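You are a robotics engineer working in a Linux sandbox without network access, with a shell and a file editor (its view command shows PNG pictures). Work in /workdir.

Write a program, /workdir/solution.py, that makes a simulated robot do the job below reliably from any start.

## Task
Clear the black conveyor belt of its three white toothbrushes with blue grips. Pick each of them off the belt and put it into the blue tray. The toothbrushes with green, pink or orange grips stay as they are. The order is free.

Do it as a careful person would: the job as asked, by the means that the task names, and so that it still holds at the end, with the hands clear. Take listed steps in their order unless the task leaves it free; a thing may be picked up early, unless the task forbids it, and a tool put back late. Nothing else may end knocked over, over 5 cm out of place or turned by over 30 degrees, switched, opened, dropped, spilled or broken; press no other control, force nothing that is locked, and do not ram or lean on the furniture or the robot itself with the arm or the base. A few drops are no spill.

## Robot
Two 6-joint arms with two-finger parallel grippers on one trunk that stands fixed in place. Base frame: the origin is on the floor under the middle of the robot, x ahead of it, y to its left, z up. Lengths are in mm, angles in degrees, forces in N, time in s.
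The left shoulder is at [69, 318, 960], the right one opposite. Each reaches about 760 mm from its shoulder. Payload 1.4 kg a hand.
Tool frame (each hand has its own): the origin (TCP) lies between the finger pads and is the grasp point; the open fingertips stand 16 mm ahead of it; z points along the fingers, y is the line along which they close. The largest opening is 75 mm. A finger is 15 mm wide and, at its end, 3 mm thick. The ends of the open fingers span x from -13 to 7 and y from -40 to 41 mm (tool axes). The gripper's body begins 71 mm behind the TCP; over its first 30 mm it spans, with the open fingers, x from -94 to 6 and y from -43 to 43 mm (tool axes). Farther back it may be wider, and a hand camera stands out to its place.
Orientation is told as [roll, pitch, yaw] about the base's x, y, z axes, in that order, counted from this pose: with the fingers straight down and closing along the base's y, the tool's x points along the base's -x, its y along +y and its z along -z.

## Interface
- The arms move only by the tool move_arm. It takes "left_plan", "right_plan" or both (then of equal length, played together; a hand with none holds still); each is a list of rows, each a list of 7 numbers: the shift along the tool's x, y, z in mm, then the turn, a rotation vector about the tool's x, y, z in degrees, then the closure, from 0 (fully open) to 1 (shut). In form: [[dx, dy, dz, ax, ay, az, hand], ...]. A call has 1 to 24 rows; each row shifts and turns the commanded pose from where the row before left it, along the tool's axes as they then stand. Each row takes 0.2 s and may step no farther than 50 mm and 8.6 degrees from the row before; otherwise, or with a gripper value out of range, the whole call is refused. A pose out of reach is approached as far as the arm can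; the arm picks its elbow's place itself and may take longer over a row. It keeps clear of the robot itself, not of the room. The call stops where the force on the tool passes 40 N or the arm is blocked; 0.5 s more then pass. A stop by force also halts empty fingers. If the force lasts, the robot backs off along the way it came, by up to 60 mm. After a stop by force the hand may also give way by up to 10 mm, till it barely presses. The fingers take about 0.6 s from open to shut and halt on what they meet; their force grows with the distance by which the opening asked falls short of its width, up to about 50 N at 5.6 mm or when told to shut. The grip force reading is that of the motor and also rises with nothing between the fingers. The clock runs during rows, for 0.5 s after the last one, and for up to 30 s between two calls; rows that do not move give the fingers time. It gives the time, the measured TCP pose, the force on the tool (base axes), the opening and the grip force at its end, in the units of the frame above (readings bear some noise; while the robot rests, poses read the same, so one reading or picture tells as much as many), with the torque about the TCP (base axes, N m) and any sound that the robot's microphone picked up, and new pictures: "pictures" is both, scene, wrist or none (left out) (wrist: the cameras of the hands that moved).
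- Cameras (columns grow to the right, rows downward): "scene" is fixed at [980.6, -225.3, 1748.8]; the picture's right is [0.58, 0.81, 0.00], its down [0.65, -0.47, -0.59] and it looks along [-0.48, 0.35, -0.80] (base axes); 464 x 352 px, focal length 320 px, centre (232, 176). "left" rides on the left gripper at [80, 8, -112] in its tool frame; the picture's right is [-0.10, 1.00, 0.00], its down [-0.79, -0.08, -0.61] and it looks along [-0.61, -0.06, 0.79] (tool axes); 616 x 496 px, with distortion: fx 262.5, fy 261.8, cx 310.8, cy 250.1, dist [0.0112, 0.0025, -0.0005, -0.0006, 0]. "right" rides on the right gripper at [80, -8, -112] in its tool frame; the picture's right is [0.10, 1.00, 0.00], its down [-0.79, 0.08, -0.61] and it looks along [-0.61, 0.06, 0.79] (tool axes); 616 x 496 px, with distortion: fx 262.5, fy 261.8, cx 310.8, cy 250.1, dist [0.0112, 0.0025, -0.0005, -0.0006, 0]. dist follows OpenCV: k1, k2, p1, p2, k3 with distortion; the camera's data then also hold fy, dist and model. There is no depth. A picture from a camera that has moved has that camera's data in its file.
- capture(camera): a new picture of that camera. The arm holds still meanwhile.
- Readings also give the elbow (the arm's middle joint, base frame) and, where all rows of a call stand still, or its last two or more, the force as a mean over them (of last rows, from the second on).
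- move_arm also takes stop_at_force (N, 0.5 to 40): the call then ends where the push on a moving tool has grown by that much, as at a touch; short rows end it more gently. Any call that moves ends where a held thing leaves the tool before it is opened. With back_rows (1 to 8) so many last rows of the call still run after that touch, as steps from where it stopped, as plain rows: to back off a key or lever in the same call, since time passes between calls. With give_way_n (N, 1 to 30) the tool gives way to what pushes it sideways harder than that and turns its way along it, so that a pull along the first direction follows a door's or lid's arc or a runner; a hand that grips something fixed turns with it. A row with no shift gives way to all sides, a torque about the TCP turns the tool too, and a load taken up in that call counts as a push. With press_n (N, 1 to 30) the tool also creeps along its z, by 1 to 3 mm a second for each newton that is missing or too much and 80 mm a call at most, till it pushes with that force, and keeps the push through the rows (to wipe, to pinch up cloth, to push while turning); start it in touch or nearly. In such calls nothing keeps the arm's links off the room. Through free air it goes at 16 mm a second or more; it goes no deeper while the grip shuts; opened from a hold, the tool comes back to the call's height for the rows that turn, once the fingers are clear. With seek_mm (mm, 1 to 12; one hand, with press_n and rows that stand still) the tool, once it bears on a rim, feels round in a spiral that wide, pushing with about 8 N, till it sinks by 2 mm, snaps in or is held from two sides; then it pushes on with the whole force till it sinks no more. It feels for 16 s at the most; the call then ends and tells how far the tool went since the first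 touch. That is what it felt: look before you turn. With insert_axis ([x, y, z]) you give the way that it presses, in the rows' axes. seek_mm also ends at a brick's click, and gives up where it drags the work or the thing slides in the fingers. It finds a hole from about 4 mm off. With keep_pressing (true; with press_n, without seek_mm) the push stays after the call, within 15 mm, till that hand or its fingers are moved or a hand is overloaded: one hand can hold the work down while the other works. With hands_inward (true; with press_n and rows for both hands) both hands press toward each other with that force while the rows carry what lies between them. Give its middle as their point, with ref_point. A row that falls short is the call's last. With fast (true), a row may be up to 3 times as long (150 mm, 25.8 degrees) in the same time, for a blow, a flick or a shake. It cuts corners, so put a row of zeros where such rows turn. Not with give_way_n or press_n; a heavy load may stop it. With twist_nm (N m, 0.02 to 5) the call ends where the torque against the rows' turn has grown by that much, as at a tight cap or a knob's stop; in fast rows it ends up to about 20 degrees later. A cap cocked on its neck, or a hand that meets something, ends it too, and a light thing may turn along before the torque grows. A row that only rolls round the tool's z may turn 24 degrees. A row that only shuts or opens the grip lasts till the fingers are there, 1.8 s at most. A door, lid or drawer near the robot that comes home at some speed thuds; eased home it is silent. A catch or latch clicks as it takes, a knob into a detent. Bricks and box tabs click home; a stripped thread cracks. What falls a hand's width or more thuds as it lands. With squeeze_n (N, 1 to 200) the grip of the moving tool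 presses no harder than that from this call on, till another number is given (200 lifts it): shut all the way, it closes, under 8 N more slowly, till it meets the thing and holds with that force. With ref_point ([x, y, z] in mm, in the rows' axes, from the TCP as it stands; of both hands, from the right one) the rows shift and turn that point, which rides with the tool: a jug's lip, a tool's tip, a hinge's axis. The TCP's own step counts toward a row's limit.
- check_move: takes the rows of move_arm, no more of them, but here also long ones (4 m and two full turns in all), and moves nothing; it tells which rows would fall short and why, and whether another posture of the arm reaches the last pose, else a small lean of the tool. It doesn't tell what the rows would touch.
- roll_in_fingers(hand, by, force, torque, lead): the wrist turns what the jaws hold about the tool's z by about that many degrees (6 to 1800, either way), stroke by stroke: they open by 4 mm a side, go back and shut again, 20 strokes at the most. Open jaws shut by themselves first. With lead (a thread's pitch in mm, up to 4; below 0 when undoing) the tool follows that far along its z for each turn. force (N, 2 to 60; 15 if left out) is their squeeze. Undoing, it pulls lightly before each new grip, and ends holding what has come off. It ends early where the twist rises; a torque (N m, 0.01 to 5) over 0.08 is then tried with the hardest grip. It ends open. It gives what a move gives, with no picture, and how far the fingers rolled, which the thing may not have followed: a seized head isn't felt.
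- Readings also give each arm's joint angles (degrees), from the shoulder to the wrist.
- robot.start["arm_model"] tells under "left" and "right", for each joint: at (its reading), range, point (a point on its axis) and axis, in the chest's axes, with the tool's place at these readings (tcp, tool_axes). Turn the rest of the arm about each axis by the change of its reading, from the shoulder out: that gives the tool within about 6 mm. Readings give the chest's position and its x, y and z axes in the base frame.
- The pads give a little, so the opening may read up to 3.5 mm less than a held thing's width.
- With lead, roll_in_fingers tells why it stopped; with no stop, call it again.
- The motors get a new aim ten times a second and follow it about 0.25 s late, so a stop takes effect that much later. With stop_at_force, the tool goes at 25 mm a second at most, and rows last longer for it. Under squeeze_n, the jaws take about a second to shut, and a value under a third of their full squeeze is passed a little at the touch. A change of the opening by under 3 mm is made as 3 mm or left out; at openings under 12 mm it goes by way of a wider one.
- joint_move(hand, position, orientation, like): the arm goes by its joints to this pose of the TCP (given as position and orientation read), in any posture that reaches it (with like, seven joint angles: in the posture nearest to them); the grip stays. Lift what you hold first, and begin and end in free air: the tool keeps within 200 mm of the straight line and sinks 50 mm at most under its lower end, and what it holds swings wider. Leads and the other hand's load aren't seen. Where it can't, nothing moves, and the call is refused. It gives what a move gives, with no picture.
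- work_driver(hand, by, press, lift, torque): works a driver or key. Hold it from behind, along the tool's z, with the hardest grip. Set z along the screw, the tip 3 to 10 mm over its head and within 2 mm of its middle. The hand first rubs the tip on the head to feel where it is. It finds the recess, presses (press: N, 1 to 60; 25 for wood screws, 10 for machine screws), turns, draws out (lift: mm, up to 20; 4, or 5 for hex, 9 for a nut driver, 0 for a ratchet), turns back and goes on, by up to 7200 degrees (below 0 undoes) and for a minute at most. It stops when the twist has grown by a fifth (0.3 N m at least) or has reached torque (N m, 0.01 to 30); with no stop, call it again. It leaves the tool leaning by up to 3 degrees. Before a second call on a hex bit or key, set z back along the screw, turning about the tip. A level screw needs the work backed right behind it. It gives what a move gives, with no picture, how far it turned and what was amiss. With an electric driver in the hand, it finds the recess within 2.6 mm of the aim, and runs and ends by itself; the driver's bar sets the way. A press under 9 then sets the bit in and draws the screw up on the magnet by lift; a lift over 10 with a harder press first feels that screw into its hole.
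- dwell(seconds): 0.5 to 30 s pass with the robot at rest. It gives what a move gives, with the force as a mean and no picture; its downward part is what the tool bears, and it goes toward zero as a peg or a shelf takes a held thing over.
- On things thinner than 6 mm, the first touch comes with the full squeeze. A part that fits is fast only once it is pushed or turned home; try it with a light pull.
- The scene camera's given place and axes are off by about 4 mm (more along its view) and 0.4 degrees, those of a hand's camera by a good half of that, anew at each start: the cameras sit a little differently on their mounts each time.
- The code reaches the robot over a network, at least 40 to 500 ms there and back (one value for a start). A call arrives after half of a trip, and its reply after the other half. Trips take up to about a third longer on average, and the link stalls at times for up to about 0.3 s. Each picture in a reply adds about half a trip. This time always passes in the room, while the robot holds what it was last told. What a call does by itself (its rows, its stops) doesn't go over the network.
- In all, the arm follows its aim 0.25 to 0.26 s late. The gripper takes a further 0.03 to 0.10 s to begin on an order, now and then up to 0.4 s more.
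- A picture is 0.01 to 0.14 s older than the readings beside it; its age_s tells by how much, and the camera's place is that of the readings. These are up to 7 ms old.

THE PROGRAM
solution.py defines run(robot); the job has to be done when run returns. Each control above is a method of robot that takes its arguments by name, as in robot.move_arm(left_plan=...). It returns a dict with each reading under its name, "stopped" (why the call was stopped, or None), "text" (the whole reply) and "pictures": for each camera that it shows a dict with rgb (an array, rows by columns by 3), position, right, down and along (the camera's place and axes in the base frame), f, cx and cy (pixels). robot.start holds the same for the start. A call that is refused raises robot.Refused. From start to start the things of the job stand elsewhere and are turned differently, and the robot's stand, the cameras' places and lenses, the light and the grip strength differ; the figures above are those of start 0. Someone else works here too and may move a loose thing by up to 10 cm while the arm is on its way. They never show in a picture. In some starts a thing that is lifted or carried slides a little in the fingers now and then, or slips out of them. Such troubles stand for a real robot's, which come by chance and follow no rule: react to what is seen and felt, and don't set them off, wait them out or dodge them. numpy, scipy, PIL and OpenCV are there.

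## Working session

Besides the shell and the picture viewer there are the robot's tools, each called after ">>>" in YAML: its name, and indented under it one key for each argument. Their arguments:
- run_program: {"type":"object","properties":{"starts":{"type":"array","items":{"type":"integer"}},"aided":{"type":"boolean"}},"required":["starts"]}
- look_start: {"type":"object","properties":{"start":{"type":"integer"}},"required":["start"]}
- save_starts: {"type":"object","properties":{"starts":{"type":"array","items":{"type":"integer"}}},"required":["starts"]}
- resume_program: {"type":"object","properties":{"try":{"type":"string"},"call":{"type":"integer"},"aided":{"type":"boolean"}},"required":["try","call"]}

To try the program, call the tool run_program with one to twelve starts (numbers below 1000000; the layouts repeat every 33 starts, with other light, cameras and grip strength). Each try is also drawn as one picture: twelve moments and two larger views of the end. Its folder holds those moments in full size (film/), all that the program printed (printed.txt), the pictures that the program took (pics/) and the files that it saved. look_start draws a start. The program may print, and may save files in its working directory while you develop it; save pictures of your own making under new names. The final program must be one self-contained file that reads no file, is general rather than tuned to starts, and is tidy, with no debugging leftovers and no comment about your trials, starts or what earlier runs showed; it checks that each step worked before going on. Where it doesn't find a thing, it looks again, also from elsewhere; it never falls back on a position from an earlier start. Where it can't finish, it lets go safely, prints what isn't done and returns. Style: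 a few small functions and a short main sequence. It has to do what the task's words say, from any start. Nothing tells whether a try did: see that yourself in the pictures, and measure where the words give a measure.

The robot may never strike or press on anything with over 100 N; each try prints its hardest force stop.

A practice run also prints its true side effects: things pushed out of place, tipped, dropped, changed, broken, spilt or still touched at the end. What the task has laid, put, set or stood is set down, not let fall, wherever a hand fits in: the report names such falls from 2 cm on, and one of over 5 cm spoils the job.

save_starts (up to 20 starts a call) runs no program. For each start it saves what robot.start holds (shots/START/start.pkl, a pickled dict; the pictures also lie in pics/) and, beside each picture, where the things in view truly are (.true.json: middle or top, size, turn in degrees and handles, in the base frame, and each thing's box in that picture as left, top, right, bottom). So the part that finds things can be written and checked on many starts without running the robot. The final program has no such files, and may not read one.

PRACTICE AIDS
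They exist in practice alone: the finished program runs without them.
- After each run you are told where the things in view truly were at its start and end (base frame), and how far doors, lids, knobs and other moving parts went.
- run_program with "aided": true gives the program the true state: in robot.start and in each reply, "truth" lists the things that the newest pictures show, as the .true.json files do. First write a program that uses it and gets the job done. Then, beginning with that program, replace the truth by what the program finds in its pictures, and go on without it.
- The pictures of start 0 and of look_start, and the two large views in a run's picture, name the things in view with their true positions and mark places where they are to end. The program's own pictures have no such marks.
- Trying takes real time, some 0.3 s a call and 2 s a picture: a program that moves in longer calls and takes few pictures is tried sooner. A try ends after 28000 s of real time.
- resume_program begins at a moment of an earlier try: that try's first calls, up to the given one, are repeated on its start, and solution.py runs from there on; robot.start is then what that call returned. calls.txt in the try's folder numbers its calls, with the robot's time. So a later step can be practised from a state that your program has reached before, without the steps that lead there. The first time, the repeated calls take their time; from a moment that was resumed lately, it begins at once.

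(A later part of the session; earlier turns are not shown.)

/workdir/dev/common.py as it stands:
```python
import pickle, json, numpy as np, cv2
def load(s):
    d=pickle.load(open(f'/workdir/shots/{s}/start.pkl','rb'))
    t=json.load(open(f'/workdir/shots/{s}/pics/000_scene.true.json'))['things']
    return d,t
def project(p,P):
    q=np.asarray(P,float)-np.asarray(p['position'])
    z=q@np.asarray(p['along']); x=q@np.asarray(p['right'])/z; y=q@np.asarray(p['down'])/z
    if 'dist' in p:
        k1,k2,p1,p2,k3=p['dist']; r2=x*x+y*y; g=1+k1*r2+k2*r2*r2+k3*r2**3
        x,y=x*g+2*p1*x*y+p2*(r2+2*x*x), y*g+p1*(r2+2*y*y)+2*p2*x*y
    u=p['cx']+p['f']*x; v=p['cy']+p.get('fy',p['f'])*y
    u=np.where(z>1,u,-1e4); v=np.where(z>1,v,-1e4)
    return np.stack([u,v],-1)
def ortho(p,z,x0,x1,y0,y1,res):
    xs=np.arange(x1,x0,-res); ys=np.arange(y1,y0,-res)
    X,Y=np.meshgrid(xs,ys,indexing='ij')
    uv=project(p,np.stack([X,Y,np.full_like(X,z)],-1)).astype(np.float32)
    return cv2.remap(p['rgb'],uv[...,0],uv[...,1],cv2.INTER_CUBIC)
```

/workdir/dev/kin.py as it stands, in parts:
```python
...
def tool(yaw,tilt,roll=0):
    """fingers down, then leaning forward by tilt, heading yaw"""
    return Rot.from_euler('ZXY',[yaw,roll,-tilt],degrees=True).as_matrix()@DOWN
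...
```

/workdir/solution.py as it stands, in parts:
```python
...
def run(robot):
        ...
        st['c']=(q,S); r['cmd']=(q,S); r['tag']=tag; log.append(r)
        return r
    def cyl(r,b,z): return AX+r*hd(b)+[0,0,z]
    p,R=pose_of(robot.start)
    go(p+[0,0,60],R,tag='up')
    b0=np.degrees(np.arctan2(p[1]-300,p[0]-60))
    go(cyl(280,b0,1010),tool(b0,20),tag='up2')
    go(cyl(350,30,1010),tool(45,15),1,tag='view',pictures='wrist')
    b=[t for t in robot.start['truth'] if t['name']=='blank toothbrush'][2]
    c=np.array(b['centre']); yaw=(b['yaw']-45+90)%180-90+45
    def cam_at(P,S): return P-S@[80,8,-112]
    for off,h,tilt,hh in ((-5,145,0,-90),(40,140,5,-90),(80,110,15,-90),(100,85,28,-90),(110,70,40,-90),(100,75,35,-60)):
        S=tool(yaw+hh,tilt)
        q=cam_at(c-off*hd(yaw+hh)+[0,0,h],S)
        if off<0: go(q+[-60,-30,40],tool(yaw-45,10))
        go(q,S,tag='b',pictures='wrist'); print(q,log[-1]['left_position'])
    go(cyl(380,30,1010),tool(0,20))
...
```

View /tmp/o.png

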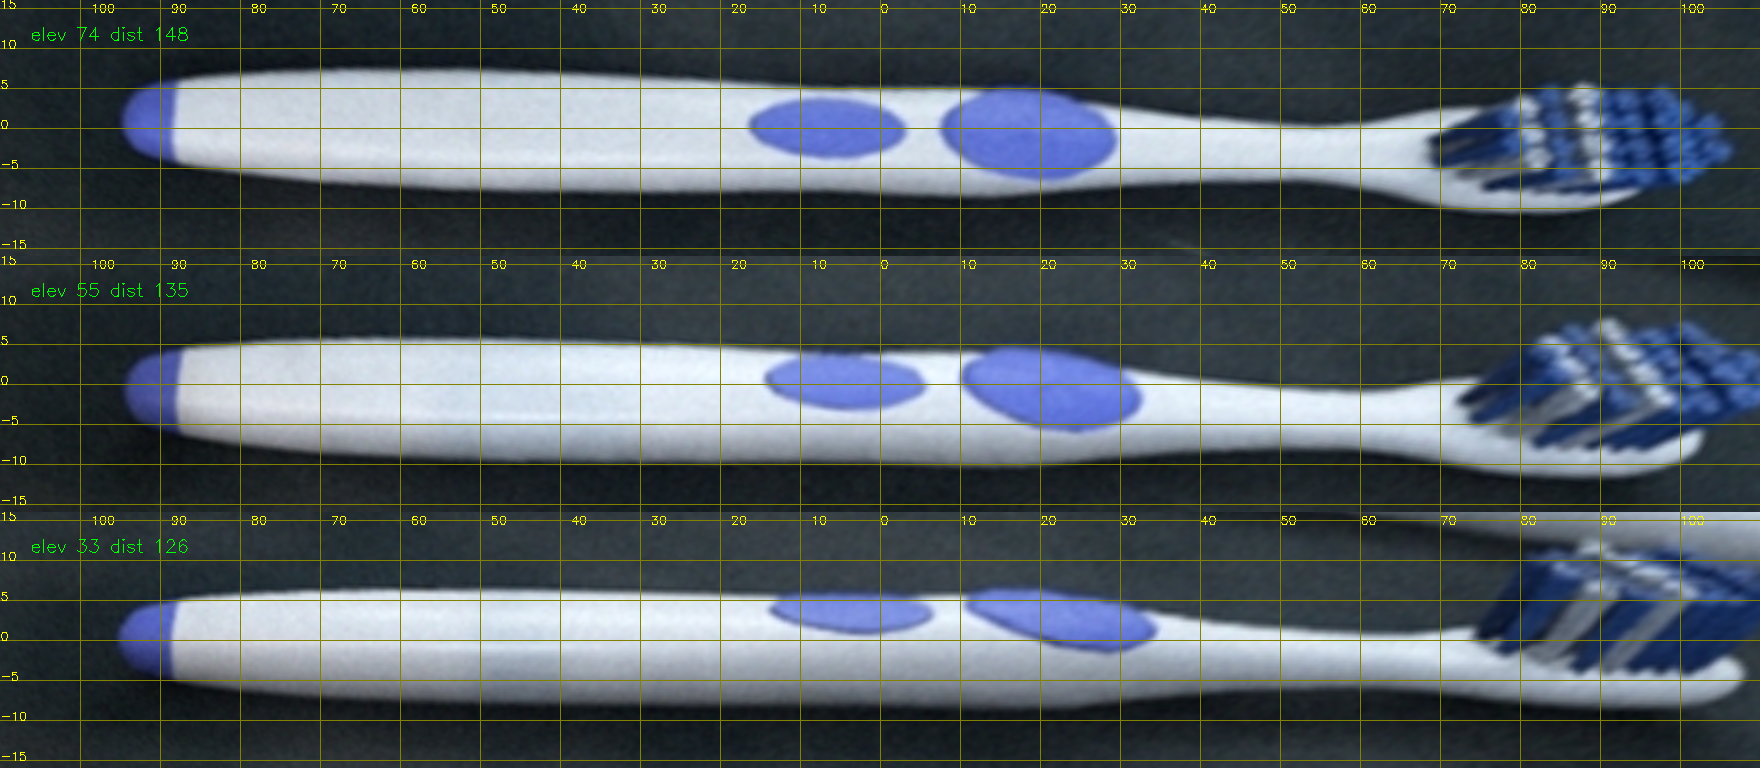

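```bash
cd /workdir; cat > /tmp/t.py <<'E'
import sys; sys.path.insert(0,'/workdir/dev')
from common import *; from kin import *
import itertools
G=np.array([.5,0,11.5])
def hd(a): return np.array([np.cos(np.radians(a)),np.sin(np.radians(a)),0])
def stretch(p,R):
    W=p-44.1*R[:,0]-166.2*R[:,2]-AXIS['left']
    b=np.arctan2(W[1],W[0]); e=np.array([np.cos(b),np.sin(b),0])
    z=R[:,2]; pitch=np.arctan2(z@e,-z[2])
    return np.hypot(np.hypot(W[0],W[1])-20-74*np.sin(pitch),W[2]+74*np.cos(pitch))
for s in range(32):
    d,t=load(s)
    tr=[x for x in t if x['name']=='blue tray'][0]; c=np.array(tr['centre']); v=c-AXIS['left']; b=np.degrees(np.arctan2(v[1],v[0]))
    if np.hypot(*v[:2])<630: continue
    L=tr['yaw']+90; line=f"{s:2d} r={np.hypot(*v[:2]):.0f} rel={(L-b+90)%180-90:4.0f}"
    for a,rmax in ((20,0),(20,25),(50,0),(50,25),(70,0),(70,25)):
        res=None
        for tilt in range(10,60,2):
            ok=False
            for dev,flip in itertools.product((-25,-15,0,15,25),(0,180)):
                h=L+dev+flip
                if abs((h-b+180)%360-180)>100: continue
                ml=104.5-93*np.cos(np.radians(dev))-10; ms=82-93*abs(np.sin(np.radians(dev)))-7-8
                sp=30/np.cos(np.radians(dev))
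                if ms<sp: continue
                e1,e2=hd(L),hd(L+90); e1=-e1*np.sign(e1@v); e2=-e2*np.sign(e2@v)
                worst=c+ml*e1+(ms-2*sp)*e2; worst[2]=841
                for roll in {-rmax,0,rmax}:
                    R=tool(h,tilt,roll)
                    if stretch(worst-a*hd(h)-R@G,R)<510: ok=True
            if ok: res=tilt; break
        line+=f"  a{a} roll{rmax}: {res}"
    print(line)
E
python3 /tmp/t.py
```

```text
 0 r=745 rel=   3  a20 roll0: None  a20 roll25: 56  a50 roll0: 52  a50 roll25: 46  a70 roll0: 48  a70 roll25: 42
 2 r=633 rel= -35  a20 roll0: 38  a20 roll25: 20  a50 roll0: 30  a50 roll25: 14  a70 roll0: 26  a70 roll25: 10
 3 r=657 rel=  19  a20 roll0: 40  a20 roll25: 28  a50 roll0: 32  a50 roll25: 22  a70 roll0: 28  a70 roll25: 18
 4 r=719 rel= -41  a20 roll0: None  a20 roll25: 48  a50 roll0: 56  a50 roll25: 40  a70 roll0: 52  a70 roll25: 34
 5 r=666 rel= -51  a20 roll0: 54  a20 roll25: 28  a50 roll0: 48  a50 roll25: 20  a70 roll0: 44  a70 roll25: 16
 8 r=740 rel=  42  a20 roll0: None  a20 roll25: 58  a50 roll0: None  a50 roll25: 48  a70 roll0: 58  a70 roll25: 42
10 r=721 rel=   1  a20 roll0: 54  a20 roll25: 48  a50 roll0: 46  a50 roll25: 40  a70 roll0: 42  a70 roll25: 36
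11 r=687 rel= -44  a20 roll0: 56  a20 roll25: 36  a50 roll0: 50  a50 roll25: 28  a70 roll0: 46  a70 roll25: 24
14 r=641 rel=  -8  a20 roll0: 34  a20 roll25: 26  a50 roll0: 28  a50 roll25: 20  a70 roll0: 24  a70 roll25: 14
20 r=646 rel= -67  a20 roll0: None  a20 roll25: 20  a50 roll0: None  a50 roll25: 12  a70 roll0: None  a70 roll25: 10
25 r=704 rel=  84  a20 roll0: None  a20 roll25: None  a50 roll0: None  a50 roll25: None  a70 roll0: None  a70 roll25: None
27 r=685 rel=  50  a20 roll0: None  a20 roll25: 36  a50 roll0: 54  a50 roll25: 28  a70 roll0: 50  a70 roll25: 24
29 r=714 rel= -45  a20 roll0: None  a20 roll25: 46  a50 roll0: 58  a50 roll25: 38  a70 roll0: 52  a70 roll25: 32
31 r=636 rel= -65  a20 roll0: None  a20 roll25: 14  a50 roll0: 56  a50 roll25: 10  a70 roll0: 52  a70 roll25: 10
```

```bash
cd /workdir; cat > /tmp/t.py <<'E'
import sys; sys.path.insert(0,'/workdir/dev')
from common import *
U=np.array([1,1,0])/2**.5; V=np.array([1,-1,0])/2**.5
def samp(img,p,P):
    uv=project(p,P).astype(np.float32); sh=uv.shape[:-1]
    return cv2.remap(img,uv.reshape(-1,sh[-1],2),None,cv2.INTER_LINEAR,borderValue=np.nan).reshape(sh)
res={}
for s in range(32):
    d,t=load(s); p=d['pictures']['scene']; g=np.log(p['rgb'].astype(np.float32).mean(2)+8)
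    us=np.arange(150,380,2.); vs=np.arange(80,360,2.)
    O=us[:,None,None,None]*U+vs[None,:,None,None]*V+[0,0,830]
    sc=0
    for a,b,n in (((0,0),(240,0),V),((0,0),(0,400),U)):
        P=np.linspace(a,b,30); P=P[:,:1]*U+P[:,1:]*V
        sc=sc+np.nan_to_num(np.clip(samp(g,p,O+P+4*n)-samp(g,p,O+P-4*n),-.3,.5)).mean(-1)
    i,j=np.unravel_index(sc.argmax(),sc.shape); res[s]=(us[i],vs[j]); print(s,us[i],vs[j],round(float(sc.max()),2),end=' | ')
pickle.dump(res,open('dev/stand.pkl','wb'))
E
python3 /tmp/t.py
```

```text
0 284.0 240.0 0.88 | 1 228.0 258.0 0.6 | 2 244.0 300.0 0.97 | 3 222.0 254.0 0.76 | 4 236.0 250.0 0.78 | 5 212.0 200.0 1.0 | 6 238.0 206.0 0.48 | 7 224.0 210.0 0.9 | 8 240.0 302.0 0.77 | 9 242.0 246.0 0.85 | 10 264.0 246.0 0.79 | 11 236.0 200.0 0.95 | 12 228.0 302.0 0.77 | 13 228.0 254.0 0.69 | 14 224.0 200.0 0.99 | 15 232.0 252.0 0.8 | 16 216.0 258.0 0.97 | 17 220.0 252.0 0.87 | 18 230.0 260.0 0.81 | 19 228.0 208.0 0.58 | 20 234.0 248.0 0.92 | 21 282.0 252.0 0.78 | 22 242.0 242.0 0.98 | 23 236.0 244.0 0.84 | 24 274.0 192.0 0.95 | 25 292.0 290.0 0.98 | 26 234.0 250.0 0.98 | 27 230.0 302.0 0.96 | 28 232.0 150.0 0.91 | 29 232.0 256.0 0.9 | 30 216.0 266.0 0.59 | 31 222.0 286.0 0.92 | 
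```

```bash
cd /workdir; cat > /tmp/t.py <<'E'
import sys; sys.path.insert(0,'/workdir/dev')
from common import *
U=np.array([1,1,0])/2**.5; V=np.array([1,-1,0])/2**.5
res=pickle.load(open('dev/stand.pkl','rb'))
snap={s:(232 if u<255 else 282, 50*round(v/50)) for s,(u,v) in res.items()}
pickle.dump(snap,open('dev/snap.pkl','wb'))
outs=[]
for z in (830,903):
    ims=[]
    for s in range(32):
        d,t=load(s); p=d['pictures']['scene']; u0,v0=snap[s]
        A,B=np.meshgrid(np.arange(760,-60,-1.),np.arange(-700,440,1.)*1.0,indexing='ij')
        P=(A+u0)[...,None]*U+(B+v0)[...,None]*V+[0,0,z]
        uv=project(p,P).astype(np.float32)
        im=cv2.remap(p['rgb'].astype(np.float32),uv,None,cv2.INTER_LINEAR,borderValue=(np.nan,)*3)
        ims.append(im.astype(np.float16))
    m=np.zeros(ims[0].shape,np.float32)
    for i in range(0,m.shape[0],100): m[i:i+100]=np.nanmedian(np.array([a[i:i+100] for a in ims],np.float32),0)
    im=(255*(np.nan_to_num(m)/255)**.7).astype(np.uint8)[:,:,::-1].copy()
    for a in range(0,760,100): cv2.line(im,(0,760-a),(1140,760-a),(0,130,130),1); cv2.putText(im,str(a),(0,760-a),0,0.45,(0,255,255))
    for b in range(-700,440,100): cv2.line(im,(b+700,0),(b+700,820),(0,130,130),1); cv2.putText(im,str(b),(b+700,12),0,0.45,(0,255,255))
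    if z>900:
        for s in range(32):
            d,t=load(s)
            for th in t:
                if th['name']=='blank toothbrush':
                    c=np.array(th['centre']); cv2.circle(im,(int(c@V-snap[s][1]+700),int(760-(c@U-snap[s][0]))),2,(0,0,255),-1)
    outs.append(im)
cv2.imwrite('/tmp/o.png',np.hstack([outs[0],outs[1][:,:760]]))
E
python3 /tmp/t.py 2>/dev/null
```

```text
(no output)
```

View /tmp/o.png

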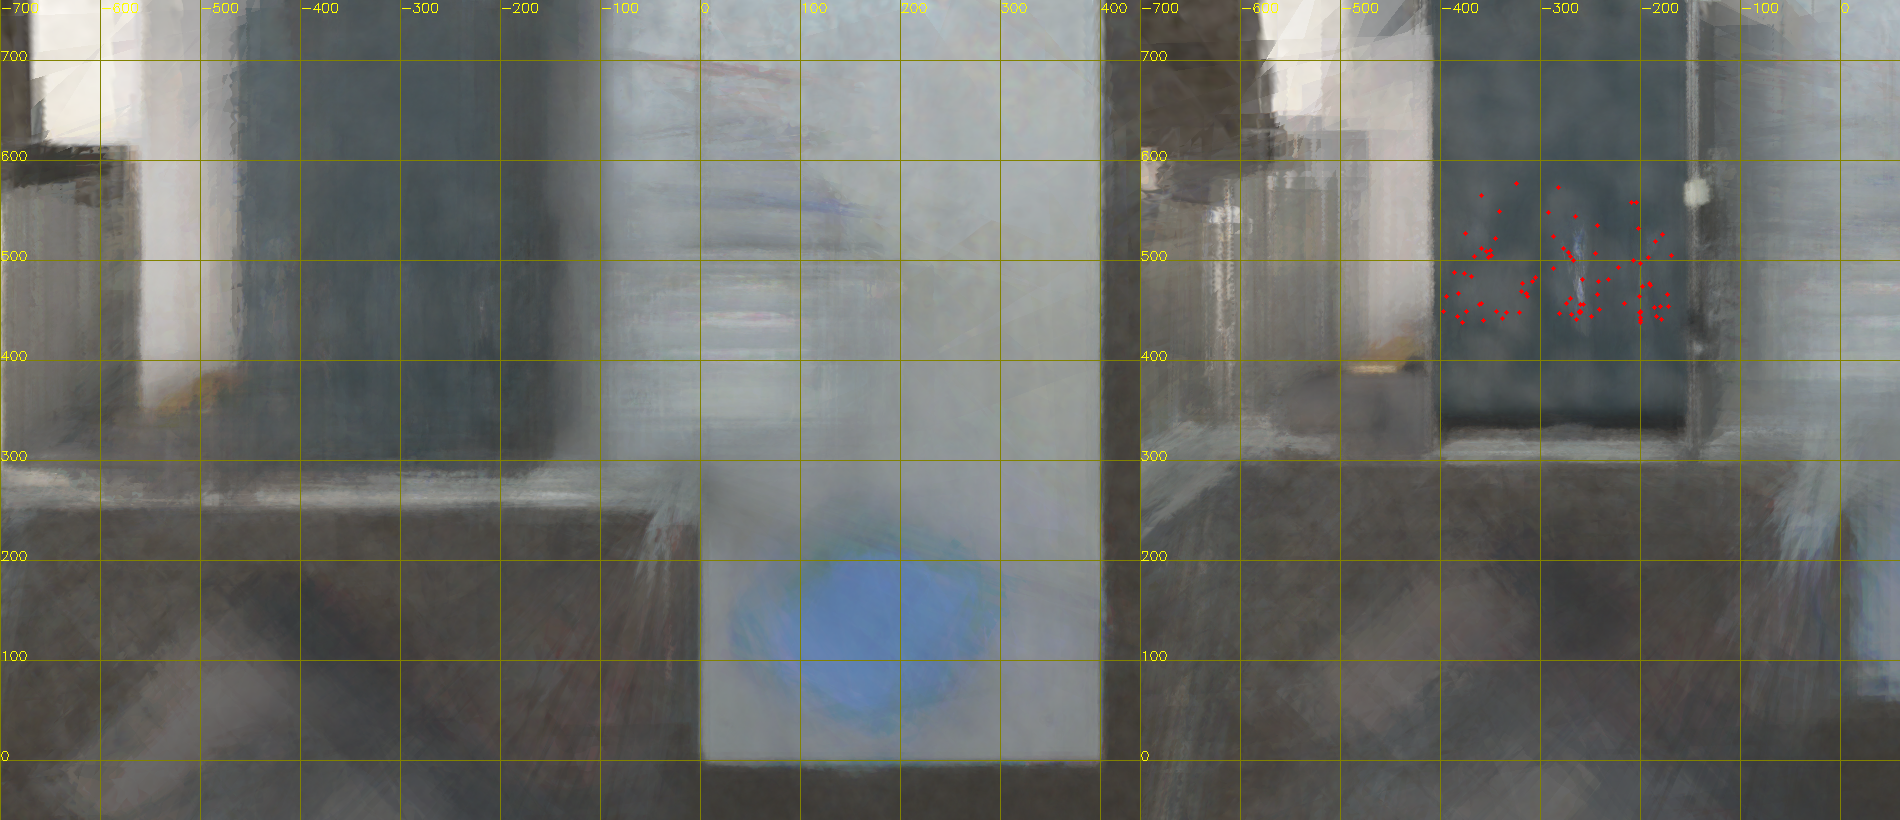

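```bash
cd /workdir; mkdir -p src; cat > src/a_geometry.py <<'E'
"""Clear the conveyor belt: lay its three blue-grip toothbrushes into the blue tray."""
import itertools
import warnings
from collections import namedtuple

import cv2
import numpy as np
from scipy.optimize import least_squares
from scipy.spatial.transform import Rotation

UP = np.array([0.0, 0.0, 1.0])
BELT_Z, TABLE_Z, TRAY_FLOOR_Z, TRAY_RIM_Z = 900.0, 830.0, 834.0, 852.0
TRAY_HALF = np.array([107.5, 85.0])
BRUSH_HALF = 93.0

# A toothbrush from its cap to its neck: place along it, radius, height of the axis.
PROFILE = np.array([[-87, 5.0, 7.0], [-70, 6.6, 6.9], [-50, 7.1, 6.9], [-25, 6.6, 6.7],
                    [-5, 6.2, 6.6], [12, 6.6, 6.5], [20, 6.1, 6.0], [28, 5.0, 5.3],
                    [38, 4.0, 4.8], [50, 3.3, 4.5], [60, 3.9, 4.0]])

# The fixed furniture, from the table's near corner: along the belt and across it.
BENCH_AXES = np.array([[1, 1, 0], [1, -1, 0]]) / np.sqrt(2)
TABLE_WIDTH = 400.0
BELT_START, BELT_SIDES = 335.0, (-405.0, -155.0)
POST = np.array([272.0, -22.0])


# ---------------------------------------------------------------- geometry

class Pose(namedtuple("Pose", "p R")):
    """A frame: its origin, and its axes as columns."""

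    def out(self, points):
        return np.asarray(points, float) @ self.R.T + self.p

    def into(self, points):
        return (np.asarray(points, float) - self.p) @ self.R

    def then(self, local):
        return Pose(self.out(local.p), self.R @ local.R)

    def inverse(self):
        return Pose(-self.p @ self.R, self.R.T)

    def shifted(self, by):
        return Pose(self.p + by, self.R)

    @property
    def heading(self):
        return bearing(self.R[:, 0])


def turn(rotvec):
    return Rotation.from_rotvec(rotvec, degrees=True).as_matrix()


def rotvec(matrix):
    return Rotation.from_matrix(matrix).as_rotvec(degrees=True)


def level(point, heading):
    return Pose(np.array(point, float), turn(heading * UP))


def way(heading):
    return np.array([np.cos(np.radians(heading)), np.sin(np.radians(heading)), 0.0])


def bearing(v):
    return np.degrees(np.arctan2(v[1], v[0]))


def wrap(angle, period=360):
    return (angle + period / 2) % period - period / 2


def unit(v):
    return v / np.linalg.norm(v, axis=-1, keepdims=True)


def box_points(*ranges):
    return np.array(list(itertools.product(*ranges)), float)


def quiet_mean(values, axis=-1):
    """The mean of what was seen; NaN where nothing was."""
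    with warnings.catch_warnings():
        warnings.simplefilter("ignore", RuntimeWarning)
        return np.nanmean(values, axis=axis)


def tool_pose(reading, hand):
    angles = Rotation.from_euler("xyz", reading[hand + "_orientation"], degrees=True)
    return Pose(np.array(reading[hand + "_position"], float),
                angles.as_matrix() @ np.diag([-1.0, 1.0, -1.0]))


def finger_corners(opening, side):
    tip = box_points((-9, 7), (opening / 2, opening / 2 + 3), (16,))
    root = box_points((-66, 8), (opening / 2, opening / 2 + 29), (-64,))
    return np.vstack([tip, root]) * [1, side, 1]

E
cat > src/b_vision.py <<'E'

# ---------------------------------------------------------------- seeing

class View:
    """One picture as maps of whiteness and blueness, with the camera's own hand blanked out."""

    def __init__(self, reading, camera):
        self.data = data = reading["pictures"][camera]
        self.on_hand = camera != "scene"
        self.eye = Pose(np.array(data["position"], float),
                        np.array([data["right"], data["down"], data["along"]], float).T)
        rgb = cv2.GaussianBlur(data["rgb"].astype(np.float32), (0, 0), 0.9 if self.on_hand else 0.5)
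        red, green, blue = np.log(rgb + 15).transpose(2, 0, 1)
        self.maps = np.dstack([red, blue - np.maximum(red, green)])
        if self.on_hand:
            self.blank_hand(tool_pose(reading, camera), reading[camera + "_grip_width"])

    def blank_hand(self, tool, opening):
        mask = np.zeros(self.maps.shape[:2], np.uint8)
        body = box_points((-94, 8), (-55, 55), (-60, -95))
        for part in (finger_corners(opening, 1), finger_corners(opening, -1), body):
            corners = self.project(tool.out(part)).round().astype(np.int32)
            cv2.fillConvexPoly(mask, cv2.convexHull(corners), 1)
        self.maps[cv2.dilate(mask, np.ones((7, 7))) > 0] = np.nan

    def project(self, points):
        d, q = self.data, self.eye.into(points)
        depth = np.maximum(q[..., 2], 1.0)
        x, y = np.clip(q[..., 0] / depth, -3, 3), np.clip(q[..., 1] / depth, -3, 3)
        k1, k2, p1, p2, k3 = d.get("dist", (0, 0, 0, 0, 0))
        r2 = x * x + y * y
        gain = 1 + r2 * (k1 + r2 * (k2 + r2 * k3))
        u = x * gain + 2 * p1 * x * y + p2 * (r2 + 2 * x * x)
        v = y * gain + 2 * p2 * x * y + p1 * (r2 + 2 * y * y)
        return np.stack([d["cx"] + d["f"] * u, d["cy"] + d.get("fy", d["f"]) * v], -1)

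    def read(self, pixels):
        """Whiteness and blueness at a 2-D array of pixels; NaN where nothing is seen."""
        values = cv2.remap(self.maps, pixels.astype(np.float32), None, cv2.INTER_LINEAR,
                           borderValue=(np.nan, np.nan))
        return values[..., 0], values[..., 1]

    def at(self, points):
        return self.read(self.project(points))

    def plan(self, frame, half, step):
        """The view from above on the plane of a frame: its points, whiteness and blueness."""
        ticks = np.arange(-half, half + step / 2, step)
        points = frame.out(np.dstack([*np.meshgrid(ticks, ticks), np.zeros((ticks.size,) * 2)]))
        return (points, *self.at(points))


def patch_mean(values, along, across, step, least=0.4):
    """For each cell of a plan, the mean over a box placed from it; NaN if too little is seen."""
    size = [max(1, int(round((b - a) / step))) | 1 for a, b in (along, across)]
    seen = np.isfinite(values)
    total, share = (cv2.blur(m.astype(np.float32), size, borderType=cv2.BORDER_CONSTANT)
                    for m in (np.where(seen, values, 0), seen))
    mean = np.where(share > least, total / np.maximum(share, 1e-6), np.nan).astype(np.float32)
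    shift = np.float32([[1, 0, -round(np.mean(along) / step)], [0, 1, -round(np.mean(across) / step)]])
    return cv2.warpAffine(mean, shift, mean.shape[::-1], flags=cv2.INTER_NEAREST, borderValue=np.nan)


def find_bench(view):
    """The table's near corner, from the edges of table and belt, and how well they showed."""
    edges = [((0, 0), (240, 0), (0, 1), TABLE_Z), ((0, 0), (0, TABLE_WIDTH), (1, 0), TABLE_Z),
             ((0, TABLE_WIDTH), (600, TABLE_WIDTH), (0, -1), TABLE_Z),
             ((420, BELT_SIDES[0]), (750, BELT_SIDES[0]), (0, -1), BELT_Z),
             ((420, BELT_SIDES[1]), (750, BELT_SIDES[1]), (0, 1), BELT_Z),
             ((BELT_START - 5, BELT_SIDES[0]), (BELT_START - 5, BELT_SIDES[1]), (-1, 0), BELT_Z)]
    corners = box_points(np.arange(120, 400, 3), np.arange(40, 420, 3))
    score = 0
    for start, end, brighter, z in edges:
        line = corners[:, None] + np.linspace(start, end, 30)
        light, dark = (view.at((line + side * np.array(brighter)) @ BENCH_AXES + z * UP)[0]
                       for side in (5, -5))
        score = score + np.nan_to_num(np.clip(light - dark, -0.2, 0.4)).mean(1)
    return corners[score.argmax()] @ BENCH_AXES, score.max()


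def brush_scores(white, blue, step):
    """How much each cell of a plan looks like a brush's middle, head to the right or the left."""
    sides = [patch_mean(white, (0, 0), (b, b), step) for b in (-14, -10, 10, 14)]
    ground = np.fmax(np.fmin(*sides[:2]), np.fmin(*sides[2:]))
    ridge = np.clip(patch_mean(white, (0, 0), (-2, 2), step) - ground, -0.2, 0.45)
    for sense in (1, -1):
        def mean(values, start, end):
            return patch_mean(values, sorted((sense * start, sense * end)), (-2, 2), step)
        handle, neck = mean(ridge, -80, -22), mean(ridge, 32, 60)
        body = np.fmin(mean(blue, -80, -22), mean(blue, 32, 60))
        ovals, bristles, cap = (np.clip(mean(blue, *part) - body, 0, 0.3)
                                for part in ((-15, 25), (68, 90), (-94, -86)))
        stem = np.clip(np.fmax(handle, neck) + 2 * np.fmin(handle, neck), 0, None) / 1.35
        marks = (2 * ovals + np.nan_to_num(bristles, nan=0.1) + np.nan_to_num(cap, nan=0.1)) / 1.2
        plain = np.clip(1 - 4 * np.nan_to_num(mean(blue, -80, -22) - body - 0.04).clip(0), 0, 1)
        yield sense, np.nan_to_num(stem * marks * plain)


def find_brushes(view, centre, half, least=0.3):
    """The blue-grip brushes that lie round a point of a surface, best first, with their scores."""
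    step, found = 2.0, []
    for heading in range(0, 180, 3):
        points, white, blue = view.plan(level(centre + 8 * UP, heading), half + BRUSH_HALF, step)
        near = np.linalg.norm((points - centre)[..., :2], axis=-1) < half
        for sense, score in brush_scores(white, blue, step):
            score = cv2.GaussianBlur(score.astype(np.float32), (3, 3), 0)
            peaks = near & (score > least) & (score == cv2.dilate(score, np.ones((9, 21))))
            found += [(float(s), level(p - 8 * UP, heading + 90 * (1 - sense)))
                      for s, p in zip(score[peaks], points[peaks])]
    brushes = []
    for score, pose in sorted(found, key=lambda f: -f[0]):
        if not any(np.all(np.abs(other.into(pose.p))[:2] < (110, 14)) for _, other in brushes):
            brushes.append((score, pose))
    return brushes


def find_tray(view, centre, half):
    """The best blue rectangle of the tray's size round a point of the table, and its score."""
    step, best = 4.0, (0.0, None)
    a, b = TRAY_HALF
    for heading in range(0, 180, 4):
        points, _, blue = view.plan(level(centre + 14 * UP, heading), half + 150, step)
        steps = []
        for s in (1, -1):
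            for inner, outer in ((((s * (a - 9), s * (a - 21)), (-b, b)), ((s * (a + 9), s * (a + 21)), (-b, b))),
                                 (((-a, a), (s * (b - 9), s * (b - 21))), ((-a, a), (s * (b + 9), s * (b + 21))))):
                inside, outside = (patch_mean(blue, sorted(x), sorted(y), step, 0.2)
                                   for x, y in (inner, outer))
                steps.append(np.nan_to_num(inside - outside, nan=0.1))
        score = np.mean(steps, 0) * (np.linalg.norm((points - centre)[..., :2], axis=-1) < half)
        if score.max() > best[0]:
            best = score.max(), level(points.reshape(-1, 3)[score.argmax()] - 14 * UP, heading)
    return best


def brush_outline(eye):
    """A brush's edges as seen from eye: (points, map), the inside to the left of each line."""
    def profile(s):
        return (np.interp(s, PROFILE[:, 0], PROFILE[:, k]) for k in (1, 2))
    s = np.arange(-82.0, 60, 4)
    radius, height = profile(s)
    axis = np.c_[s, 0 * s, height]
    side = radius[:, None] * unit(np.cross(eye - axis, [1, 0, 0]))
    lines = [(axis - side, 0), ((axis + side)[::-1], 0)]
    arc = np.radians(np.arange(-75, 76, 15))[:, None]
    cap = np.array([-88.0, 0, 7])
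    left = unit(np.cross(eye - cap, [1, 0, 0]))
    back = unit(np.cross(eye - cap, left))
    lines.append((cap + 5 * (back * np.cos(arc) - left * np.sin(arc)), 1))
    if eye[0] > 60:
        lines.append((np.c_[77 + 16 * np.cos(arc), 6.6 * np.sin(arc), 2.5 + 0 * arc], 0))
    ring = np.radians(np.arange(0, 360, 20))
    for middle, length, width in ((-7.2, 9.3, 3.6), (16.3, 10.3, 4.8)):
        x, y = middle + length * np.cos(ring), width * np.sin(ring)
        radius, height = profile(x)
        lines.append((np.c_[x, y, height + np.sqrt(radius ** 2 - y ** 2)], 1))
    return lines


def tray_outline(eye):
    """The tray's silhouette: the foot of the walls that face the eye, the rim of the others."""
    lines = []
    for k in range(4):
        out, along = way(90 * k), way(90 * k + 90)
        depth, half = TRAY_HALF[k % 2], TRAY_HALF[1 - k % 2] - 16
        middle = (depth - 1.5) * out + UP if eye @ out > depth else depth * out + 22 * UP
        lines.append((middle + np.linspace(-half, half, 24)[:, None] * along, 1))
    return lines


def edge_points(view, pose, outline, reach):
    """Model points with the edges found within reach pixels: points, pixels, normals."""
    offsets = np.arange(-reach - 1.5, reach + 1.6, 0.5)
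    found = []
    for points, which in outline(pose.into(view.eye.p)):
        pixels = view.project(pose.out(points))
        tangent = np.gradient(pixels, axis=0)
        normal = unit(np.c_[-tangent[:, 1], tangent[:, 0]] + 1e-9)
        values = view.read(pixels[:, None] + offsets[:, None] * normal[:, None])[which]
        values = values if which else np.exp(values) / 200
        fall = np.nan_to_num(values[:, :-6] - values[:, 6:])
        best = (fall * (1 - 0.3 * np.abs(offsets[3:-3]) / reach)).argmax(1)
        rows = np.arange(len(points))
        close = np.abs(np.arange(fall.shape[1]) - best[:, None]) <= 4
        weight = np.clip(fall - 0.5 * fall[rows, best, None], 0, None) * close + 1e-9
        shift = weight @ offsets[3:-3] / weight.sum(1)
        whole = np.isfinite(values[rows, best] + values[rows, best + 6])
        good = whole & (fall[rows, best] > 0.06)
        found.append((points[good], (pixels + shift[:, None] * normal)[good], normal[good]))
    return [np.vstack(column) for column in zip(*found)]


def fit_outline(view, pose, outline, prior, reaches):
    """Refine a pose on a picture's edges. Gives it with the number of edge points that agree."""
    agree = 0
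    for reach in reaches:
        points, pixels, normals = edge_points(view, pose, outline, reach)
        if len(points) < 12:
            return pose, 0
        tolerance = max(0.8, reach / 5)

        def moved(d, pose=pose):
            return Pose(pose.p + d[:3], turn(d[3:]) @ pose.R)

        def misses(d):
            return np.sum((view.project(moved(d).out(points)) - pixels) * normals, 1)

        def residuals(d):
            m = misses(d) / tolerance
            return np.r_[np.sign(m) * np.sqrt(np.log1p(m * m)), prior(moved(d))]

        d = least_squares(residuals, np.zeros(6), x_scale=[3, 3, 3, 1, 1, 1], max_nfev=20).x
        pose, agree = moved(d), int(np.sum(np.abs(misses(d)) < 1.5))
    return pose, agree


def lying_prior(view, guess, rolls):
    """A thing lies flat at the guess's height, as far as the camera's place can be trusted."""
    height, slope = (10.0, 4.0) if view.on_hand else (0.5, 0.3)

    def prior(pose):
        local = rotvec(guess.R.T @ pose.R)
        return np.r_[(pose.p - guess.p) / (40, 40, height), local / (max(slope, rolls), slope, 20)]
    return prior


def fit_brush(view, guess):
    reaches = (9, 6, 4, 3, 3) if view.on_hand else (2, 2)
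    return fit_outline(view, guess, brush_outline, lying_prior(view, guess, 8), reaches)


def fit_tray(view, guess):
    reaches = (30, 20, 10, 5, 3) if view.on_hand else (5, 3, 2)
    return fit_outline(view, guess, tray_outline, lying_prior(view, guess, 0), reaches)

E
cat > dev/build.sh <<'E'
#!/bin/bash
cd /workdir; cat src/[a-z]_*.py > ${1:-dev/sol.py}
E
chmod +x dev/build.sh; dev/build.sh
cat > dev/t_scene.py <<'E'
import sys,time; sys.path.insert(0,'/workdir/dev')
from common import load,pickle
from sol import *
np.set_printoptions(precision=1,suppress=True,linewidth=200)
snap=pickle.load(open('/workdir/dev/snap.pkl','rb'))
for s in (map(int,sys.argv[1:]) if len(sys.argv)>1 else range(32)):
    d,t=load(s); t0=time.time(); v=View(d,'scene')
    c,q=find_bench(v); line=f"{s:2d} bench {BENCH_AXES@c-snap[s%33]} {q:.2f}"
    sc,tr=find_tray(v,c+np.array([150,170])@BENCH_AXES+TABLE_Z*UP,260); tr2,n=fit_tray(v,tr)
    T=[x for x in t if x['name']=='blue tray'][0]
    line+=f" tray {sc:.2f} {(tr2.p-T['centre'])[:2]} {wrap(tr2.heading-T['yaw']-90,180):.1f} n{n} |"
    bs=find_brushes(v,c+np.array([520,-280])@BENCH_AXES+BELT_Z*UP,230,0.12)
    B=[x for x in t if x['name']=='blank toothbrush']
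    for sc,b in bs[:5]:
        T=min(B,key=lambda x:np.linalg.norm((b.p-x['centre'])[:2]))
        line+=f" {sc:.2f}({np.linalg.norm((b.p-T['centre'])[:2]):.0f},{wrap(b.heading-T['yaw']):.0f})"
    print(line,'%.1fs'%(time.time()-t0))
E
python3 dev/t_scene.py
```

```text
 0 bench [ -3. -24.] 1.19 tray 0.44 [-3.5  8.1] 0.1 n96 | 0.52(20,0) 0.51(19,0) 0.28(20,1) 0.18(91,0) 0.17(96,-83) 2.2s
 1 bench [-10.   6.] 1.29 tray 0.47 [ 0.4 -6.7] 0.1 n96 | 0.75(8,-2) 0.69(8,0) 0.56(9,2) 0.20(98,1) 0.19(192,86) 2.2s
 2 bench [17. -5.] 1.50 tray 0.39 [ 5.  11.3] -0.2 n96 | 0.88(9,0) 0.81(9,2) 0.79(9,0) 0.37(193,135) 0.35(192,159) 2.1s
 3 bench [-16.  -0.] 1.67 tray 0.38 [-7.4 -9.5] 0.1 n96 | 0.94(8,-0) 0.93(7,-1) 0.91(9,0) 0.32(84,86) 0.16(14,-18) 2.0s
 4 bench [ 5. -3.] 1.82 tray 0.46 [1.  6.1] 0.3 n96 | 0.85(4,0) 0.82(4,2) 0.80(5,-0) 0.31(185,87) 0.24(18,14) 2.2s
 5 bench [-28.  -4.] 1.49 tray 0.38 [-13.3 -12.2] 0.2 n96 | 0.77(15,2) 0.74(14,-2) 0.65(16,-1) 0.33(99,-91) 0.29(133,-85) 2.1s
 6 bench [5. 5.] 1.80 tray 0.24 [ 9.8 -4.4] 0.5 n69 | 0.90(10,-2) 0.83(11,-2) 0.74(11,-2) 0.33(105,-101) 0.24(114,13) 2.1s
 7 bench [-7.  2.] 1.84 tray 0.31 [ -3.7 -10.7] -0.4 n82 | 0.90(8,2) 0.88(10,1) 0.72(7,-1) 0.37(183,151) 0.26(120,151) 2.3s
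 8 bench [-10.   1.] 1.72 tray 0.38 [8.9 4.9] 0.2 n96 | 0.49(13,-1) 0.43(7,2) 0.40(8,0) 0.13(161,-76) 2.1s
 9 bench [ 2. -3.] 1.76 tray 0.27 [1.8 7.1] 0.2 n82 | 0.88(6,1) 0.85(6,1) 0.74(7,-1) 0.17(66,-109) 0.15(93,31) 2.2s
10 bench [-9. -6.] 1.55 tray 0.42 [-11.6  -9.4] 0.3 n96 | 0.67(17,0) 0.58(16,0) 0.56(14,0) 0.46(120,102) 0.32(136,81) 2.2s
11 bench [ 2. -1.] 2.10 tray 0.43 [-0.2  1.3] 0.3 n96 | 0.90(3,0) 0.81(2,1) 0.74(2,0) 0.26(137,-129) 0.20(145,154) 2.1s
12 bench [-10.  -2.] 1.65 tray 0.26 [-0.8 -5.7] -0.4 n73 | 0.82(4,-2) 0.82(5,-2) 0.69(6,0) 0.27(109,102) 0.24(21,27) 1.9s
13 bench [-1.  6.] 1.22 tray 0.44 [-1.  -4.5] -0.2 n96 | 0.93(5,0) 0.87(4,-3) 0.77(6,-1) 0.29(74,41) 0.24(113,-18) 2.1s
14 bench [-13.  -4.] 1.66 tray 0.38 [-5.3 -4. ] -0.3 n96 | 0.83(5,0) 0.78(6,0) 0.78(6,0) 0.40(54,-15) 0.26(62,-135) 1.9s
15 bench [-4. -0.] 1.72 tray 0.44 [ 1.1 -5.5] 0.8 n96 | 0.62(1,-2) 0.61(2,0) 0.50(2,3) 0.28(148,-108) 0.24(114,13) 2.0s
16 bench [-13.   3.] 1.54 tray 0.38 [ -3.8 -12.9] 0.8 n96 | 0.58(16,0) 0.56(14,1) 0.42(10,1) 0.38(93,97) 0.23(104,82) 2.2s
17 bench [11.  3.] 1.71 tray 0.40 [-4.8 -8.5] 0.3 n96 | 0.87(3,0) 0.82(2,-2) 0.77(3,-0) 0.29(42,-20) 0.28(110,69) 2.1s
18 bench [-10.   9.] 1.70 tray 0.29 [-46.6  40.8] -0.8 n49 | 0.79(6,-2) 0.78(5,1) 0.73(5,0) 0.21(63,72) 0.18(51,99) 2.0s
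19 bench [-1.  5.] 1.38 tray 0.41 [ 1.3 -5.9] -0.6 n96 | 0.89(5,0) 0.83(3,-1) 0.73(3,0) 0.33(83,159) 0.29(115,63) 1.8s
20 bench [ 5. -6.] 1.52 tray 0.42 [1.3 3.7] 0.3 n95 | 0.72(11,1) 0.70(11,2) 0.43(76,74) 0.41(13,-1) 0.31(56,-20) 1.8s
21 bench [-0. -3.] 1.87 tray 0.34 [ 1.7 -2.5] 0.6 n87 | 0.75(1,-1) 0.68(2,0) 0.62(1,0) 0.20(111,90) 0.20(192,-105) 1.9s
22 bench [ 5. -9.] 2.03 tray 0.27 [ 2.  13.6] -0.8 n74 | 0.76(7,1) 0.72(5,0) 0.70(7,-1) 0.26(94,89) 0.20(99,-96) 1.9s
23 bench [ 5. -6.] 1.36 tray 0.40 [-1.8  7.2] -0.8 n96 | 0.67(12,-1) 0.57(11,0) 0.26(15,-22) 0.22(15,-1) 0.18(143,-10) 1.8s
24 bench [ -9. -10.] 1.83 tray 0.39 [-9.6  2.2] 0.1 n96 | 0.76(14,0) 0.76(12,0) 0.75(11,-0) 0.32(126,-78) 0.26(72,-21) 1.9s
25 bench [ 9. -8.] 1.44 tray 0.31 [-2.7 12.4] -0.2 n96 | 0.82(10,-0) 0.81(10,1) 0.71(10,-1) 0.23(160,-102) 0.22(120,62) 1.8s
26 bench [ 5. -0.] 1.87 tray 0.41 [-1.6  1.5] -0.8 n96 | 0.62(2,-1) 0.56(2,1) 0.44(5,1) 0.26(50,-2) 0.21(30,-32) 1.9s
27 bench [-4. -2.] 1.52 tray 0.41 [-2.5 -1.5] -0.8 n96 | 0.91(1,1) 0.87(1,-2) 0.82(3,-1) 0.30(111,-5) 0.28(155,-152) 2.0s
28 bench [2. 1.] 2.08 tray 0.41 [-1.   1.2] -0.2 n96 | 0.81(2,0) 0.75(5,0) 0.75(2,-2) 0.29(149,84) 0.21(128,160) 2.0s
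29 bench [-4. -0.] 1.66 tray 0.38 [ 0.7 -3.1] 0.2 n96 | 0.69(3,2) 0.67(5,1) 0.64(6,-2) 2.0s
30 bench [-16.  24.] 1.33 tray 0.31 [  3.9 -23.3] 1.5 n78 | 0.91(13,0) 0.88(18,0) 0.81(13,2) 0.27(183,77) 0.19(123,6) 2.0s
31 bench [-10. -44.] 1.14 tray 0.41 [  1.1 -10.5] -0.1 n96 | 0.95(10,0) 0.94(11,0) 0.79(8,-1) 0.41(197,-52) 0.37(88,152) 2.2s
```

```bash
cd /workdir; cat > dev/draw.py <<'E'
from sol import *
def overlay(view,items,scale=1.5,gamma=.75):
    im=(255*(view.data['rgb'][:,:,::-1]/255.)**gamma).astype(np.uint8)
    im=cv2.resize(im,None,fx=scale,fy=scale,interpolation=cv2.INTER_CUBIC)
    m=cv2.resize(np.isnan(view.maps[...,0]).astype(np.uint8),None,fx=scale,fy=scale)
    cv2.drawContours(im,cv2.findContours(m,cv2.RETR_LIST,cv2.CHAIN_APPROX_NONE)[0],-1,(0,120,255),1)
    for pose,outline,col in items:
        for pts,_ in outline(pose.into(view.eye.p)):
            uv=(view.project(pose.out(pts))+.5)*scale-.5
            cv2.polylines(im,[(uv*16).astype(np.int32)],False,col,1,cv2.LINE_AA,4)
    return im
def bench_outline(eye):
    L=[[(600,0,830),(0,0,830),(0,400,830),(600,400,830)],[(750,-405,900),(335,-405,900),(335,-155,900),(750,-155,900)],[(272,-22,830),(272,-22,1200)]]
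    return [(np.array([np.array(q[:2])@BENCH_AXES+q[2]*UP for q in l]),0) for l in L]
def sheet(ims,cols,out='/tmp/o.png'):
    ims=list(ims)
    while len(ims)%cols: ims.append(np.zeros_like(ims[0]))
    cv2.imwrite(out,np.vstack([np.hstack(ims[i:i+cols]) for i in range(0,len(ims),cols)]))
E
cat > dev/t_hand.py <<'E'
import sys,time; sys.path.insert(0,'/workdir/dev')
from common import load,pickle
from draw import *
np.set_printoptions(precision=1,suppress=True,linewidth=200)
ims=[]
for run,sel in (('006_start24',(2,3,7,26,38,47)),('006_start9',(2,3,26,38)),('005_start1',(4,22,23,24))):
    log=pickle.load(open(f'/workdir/runs/{run}/log.pkl','rb'))
    for i,r in enumerate(log):
        if 'left' not in r['pictures'] or i not in sel: continue
        v=View(r,'left'); t0=time.time()
        bs=find_brushes(v,np.array([490,530,900.]),200,0.15)
        B=[x for x in r['truth'] if x['name']=='blank toothbrush']; line=f'{run} {i} '; it=[]
        for sc,b in bs[:4]:
            f,n=fit_brush(v,b)
            T=min(B,key=lambda x:np.linalg.norm((b.p-x['centre'])[:2]))
            e=f.p-T['centre']+[0,0,9]
            line+=f"| {sc:.2f} n{n} {e} {rotvec(f.R@level(f.p,T['yaw']).R.T)}"
            it+=[(f,brush_outline,(0,255,0) if n>50 else (0,0,255))]
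        print(line,'%.1f'%(time.time()-t0))
        ims.append(overlay(v,it,1)[:360])
sheet(ims[:12],3)
E
python3 dev/t_hand.py
```

```text
006_start24 2 | 0.70 n76 [ 22.5 -34.1  30.9] [  -0.1   -3.6 -164.7]| 0.67 n61 [ 88.2 -55.    7.6] [ 16.3  22.8 134. ]| 0.37 n37 [ 80.8 -28.2  -3.3] [ -0.5   7.  -55.5]| 0.34 n25 [ 70.5 -25.3   0.7] [ -1.2  -4.4 126.2] 1.6
006_start24 3 | 0.59 n83 [ 17.   64.7 -11.4] [17.2 -1.9  3.5]| 0.46 n16 [126.3   4.1   0. ] [-2.8 -2.3 95. ]| 0.36 n11 [-123.   -38.7   -6. ] [ -3.    2.  -68.8]| 0.34 n22 [105.3  -8.5   8.8] [ -2.2   1.9 126.4] 1.5
006_start24 7 | 0.77 n45 [ 29.8  37.  -11.3] [-24.4   6.8 177.2]| 0.74 n74 [ 74.7 111.3  -8.7] [  13.7   -4.5 -172.6]| 0.60 n24 [ 201.7 -100.7  -21.5] [  0.9  -7.5 -73.8]| 0.56 n87 [ 12.1  65.4 -11.3] [21.2  1.3  1.7] 1.5
006_start24 26 | 0.71 n55 [ 6.3 24.6 13.9] [  -7.3   13.3 -176.9]| 0.64 n53 [31.  21.5 -4.9] [  -5.2   20.4 -175.9]| 0.63 n65 [44.3 47.5  4.8] [ 14.2 -22.5 175.2]| 0.57 n53 [-72.4 -25.2   9.6] [  -1.9    3.8 -178. ] 1.5
006_start24 38 | 0.78 n57 [-5.1 15.9  3.7] [0.4 0.2 1.5]| 0.55 n85 [-3.1 19.6 11.2] [-0.5 -4.3  0.5]| 0.54 n78 [122.3  78.2  -4.4] [ 12.    4.5 156.4]| 0.38 n43 [140.2 -52.8  -6.7] [  6.3  10.8 130.9] 1.5
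006_start24 47 | 0.65 n120 [ 4.8 24.  12.6] [ 2.4 -6.1  2.8]| 0.56 n49 [-3.6 21.5 21.2] [ 2.8 -3.3  0.8]| 0.44 n15 [-57.1 -26.9 -41.9] [-2.7 -3.9 11. ]| 0.44 n70 [161.1 -70.5 -25.1] [  1.    7.  107.8] 1.5
006_start9 2 | 0.92 n109 [ 2.1  3.5 -1. ] [ 5.9  1.  -1.5]| 0.63 n83 [-3.4 -3.7 -1. ] [-3.9 -3.8 -2.4]| 0.33 n83 [-2.7 -3.4 -1.4] [-3.6 -4.  -2. ]| 0.23 n21 [51.  13.9 15.5] [  4.7  -6.  -30.4] 1.4
006_start9 3 | 0.90 n92 [ 0.4 -0.2  0.3] [ 0.1 -3.8 -0.6]| 0.85 n103 [ 0.5  2.8 -0.5] [ 4.9  0.6 -1.7]| 0.62 n105 [-2.5 -2.9 -1.3] [-4.  -3.5 -2.5]| 0.31 n34 [ 54.6 -81.5 -23.4] [ 7.5  4.3 24.1] 1.4
006_start9 26 | 0.87 n117 [-0.4  3.6  0.2] [ 1.8 -0.7 -0.4]| 0.71 n84 [ 1.9  2.7 -0.9] [-1.7 -6.6  1.1]| 0.43 n88 [ 6.3  0.6 -5.6] [-2.5 -8.   1.8]| 0.41 n70 [ 3.5  2.7 -2. ] [-1.7 -5.6  0.4] 1.4
006_start9 38 | 0.73 n104 [ 1.4  3.7 -2.2] [ 2.  -0.1 -0.3]| 0.35 n61 [ 44.2  -5.3 -16.9] [  21.1    3.4 -172.6]| 0.25 n38 [  26.6 -105.2  -29.4] [-14.8   5.5 173. ]| 0.25 n30 [ 88.5 -90.1 -26.6] [  -5.    13.  -162.4] 1.5
005_start1 4 | 0.84 n121 [6.6 0.8 5.2] [-3.6 -6.3  2. ]| 0.77 n53 [ 2.5 -6.7  6.2] [3.3 0.  1.1]| 0.77 n100 [ 1.9 -2.4  5.3] [ 0.6 -1.6  1.3]| 0.31 n49 [ -1.  -94.7   3.2] [  2.5 -17.2 -99.8] 1.4
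005_start1 22 | 0.86 n103 [0.8 1.4 5.3] [ 0.1 -2.5  1. ]| 0.71 n114 [-0.5  3.5  8.4] [-3.4 -2.6  1.2]| 0.62 n102 [9.1 6.5 6.8] [-7.1 -7.5  1.7]| 0.30 n47 [ -6.1 109.5  -3.6] [ 2.9 -0.9 14.1] 1.4
005_start1 23 | 0.86 n114 [0.9 2.3 3.4] [-0.  -2.2  0.9]| 0.70 n89 [-2.   3.   6.9] [-4.6 -2.4  0.6]| 0.53 n90 [19.7  7.   3.5] [ -6.7 -10.    5. ]| 0.35 n92 [18.3  7.2  4.1] [ -6.7 -10.7   6. ] 1.3
005_start1 24 | 0.80 n109 [0.4 2.6 3.9] [-0.3 -2.2  0.9]| 0.52 n13 [-104.5  -71.2   23. ] [10.9  1.3 -3.6]| 0.50 n73 [26.9  8.3  3.5] [ -6.7 -10.3   6.5]| 0.39 n35 [-24.2 -58.7   1.6] [ -2.4  18.  161.1] 1.4
```

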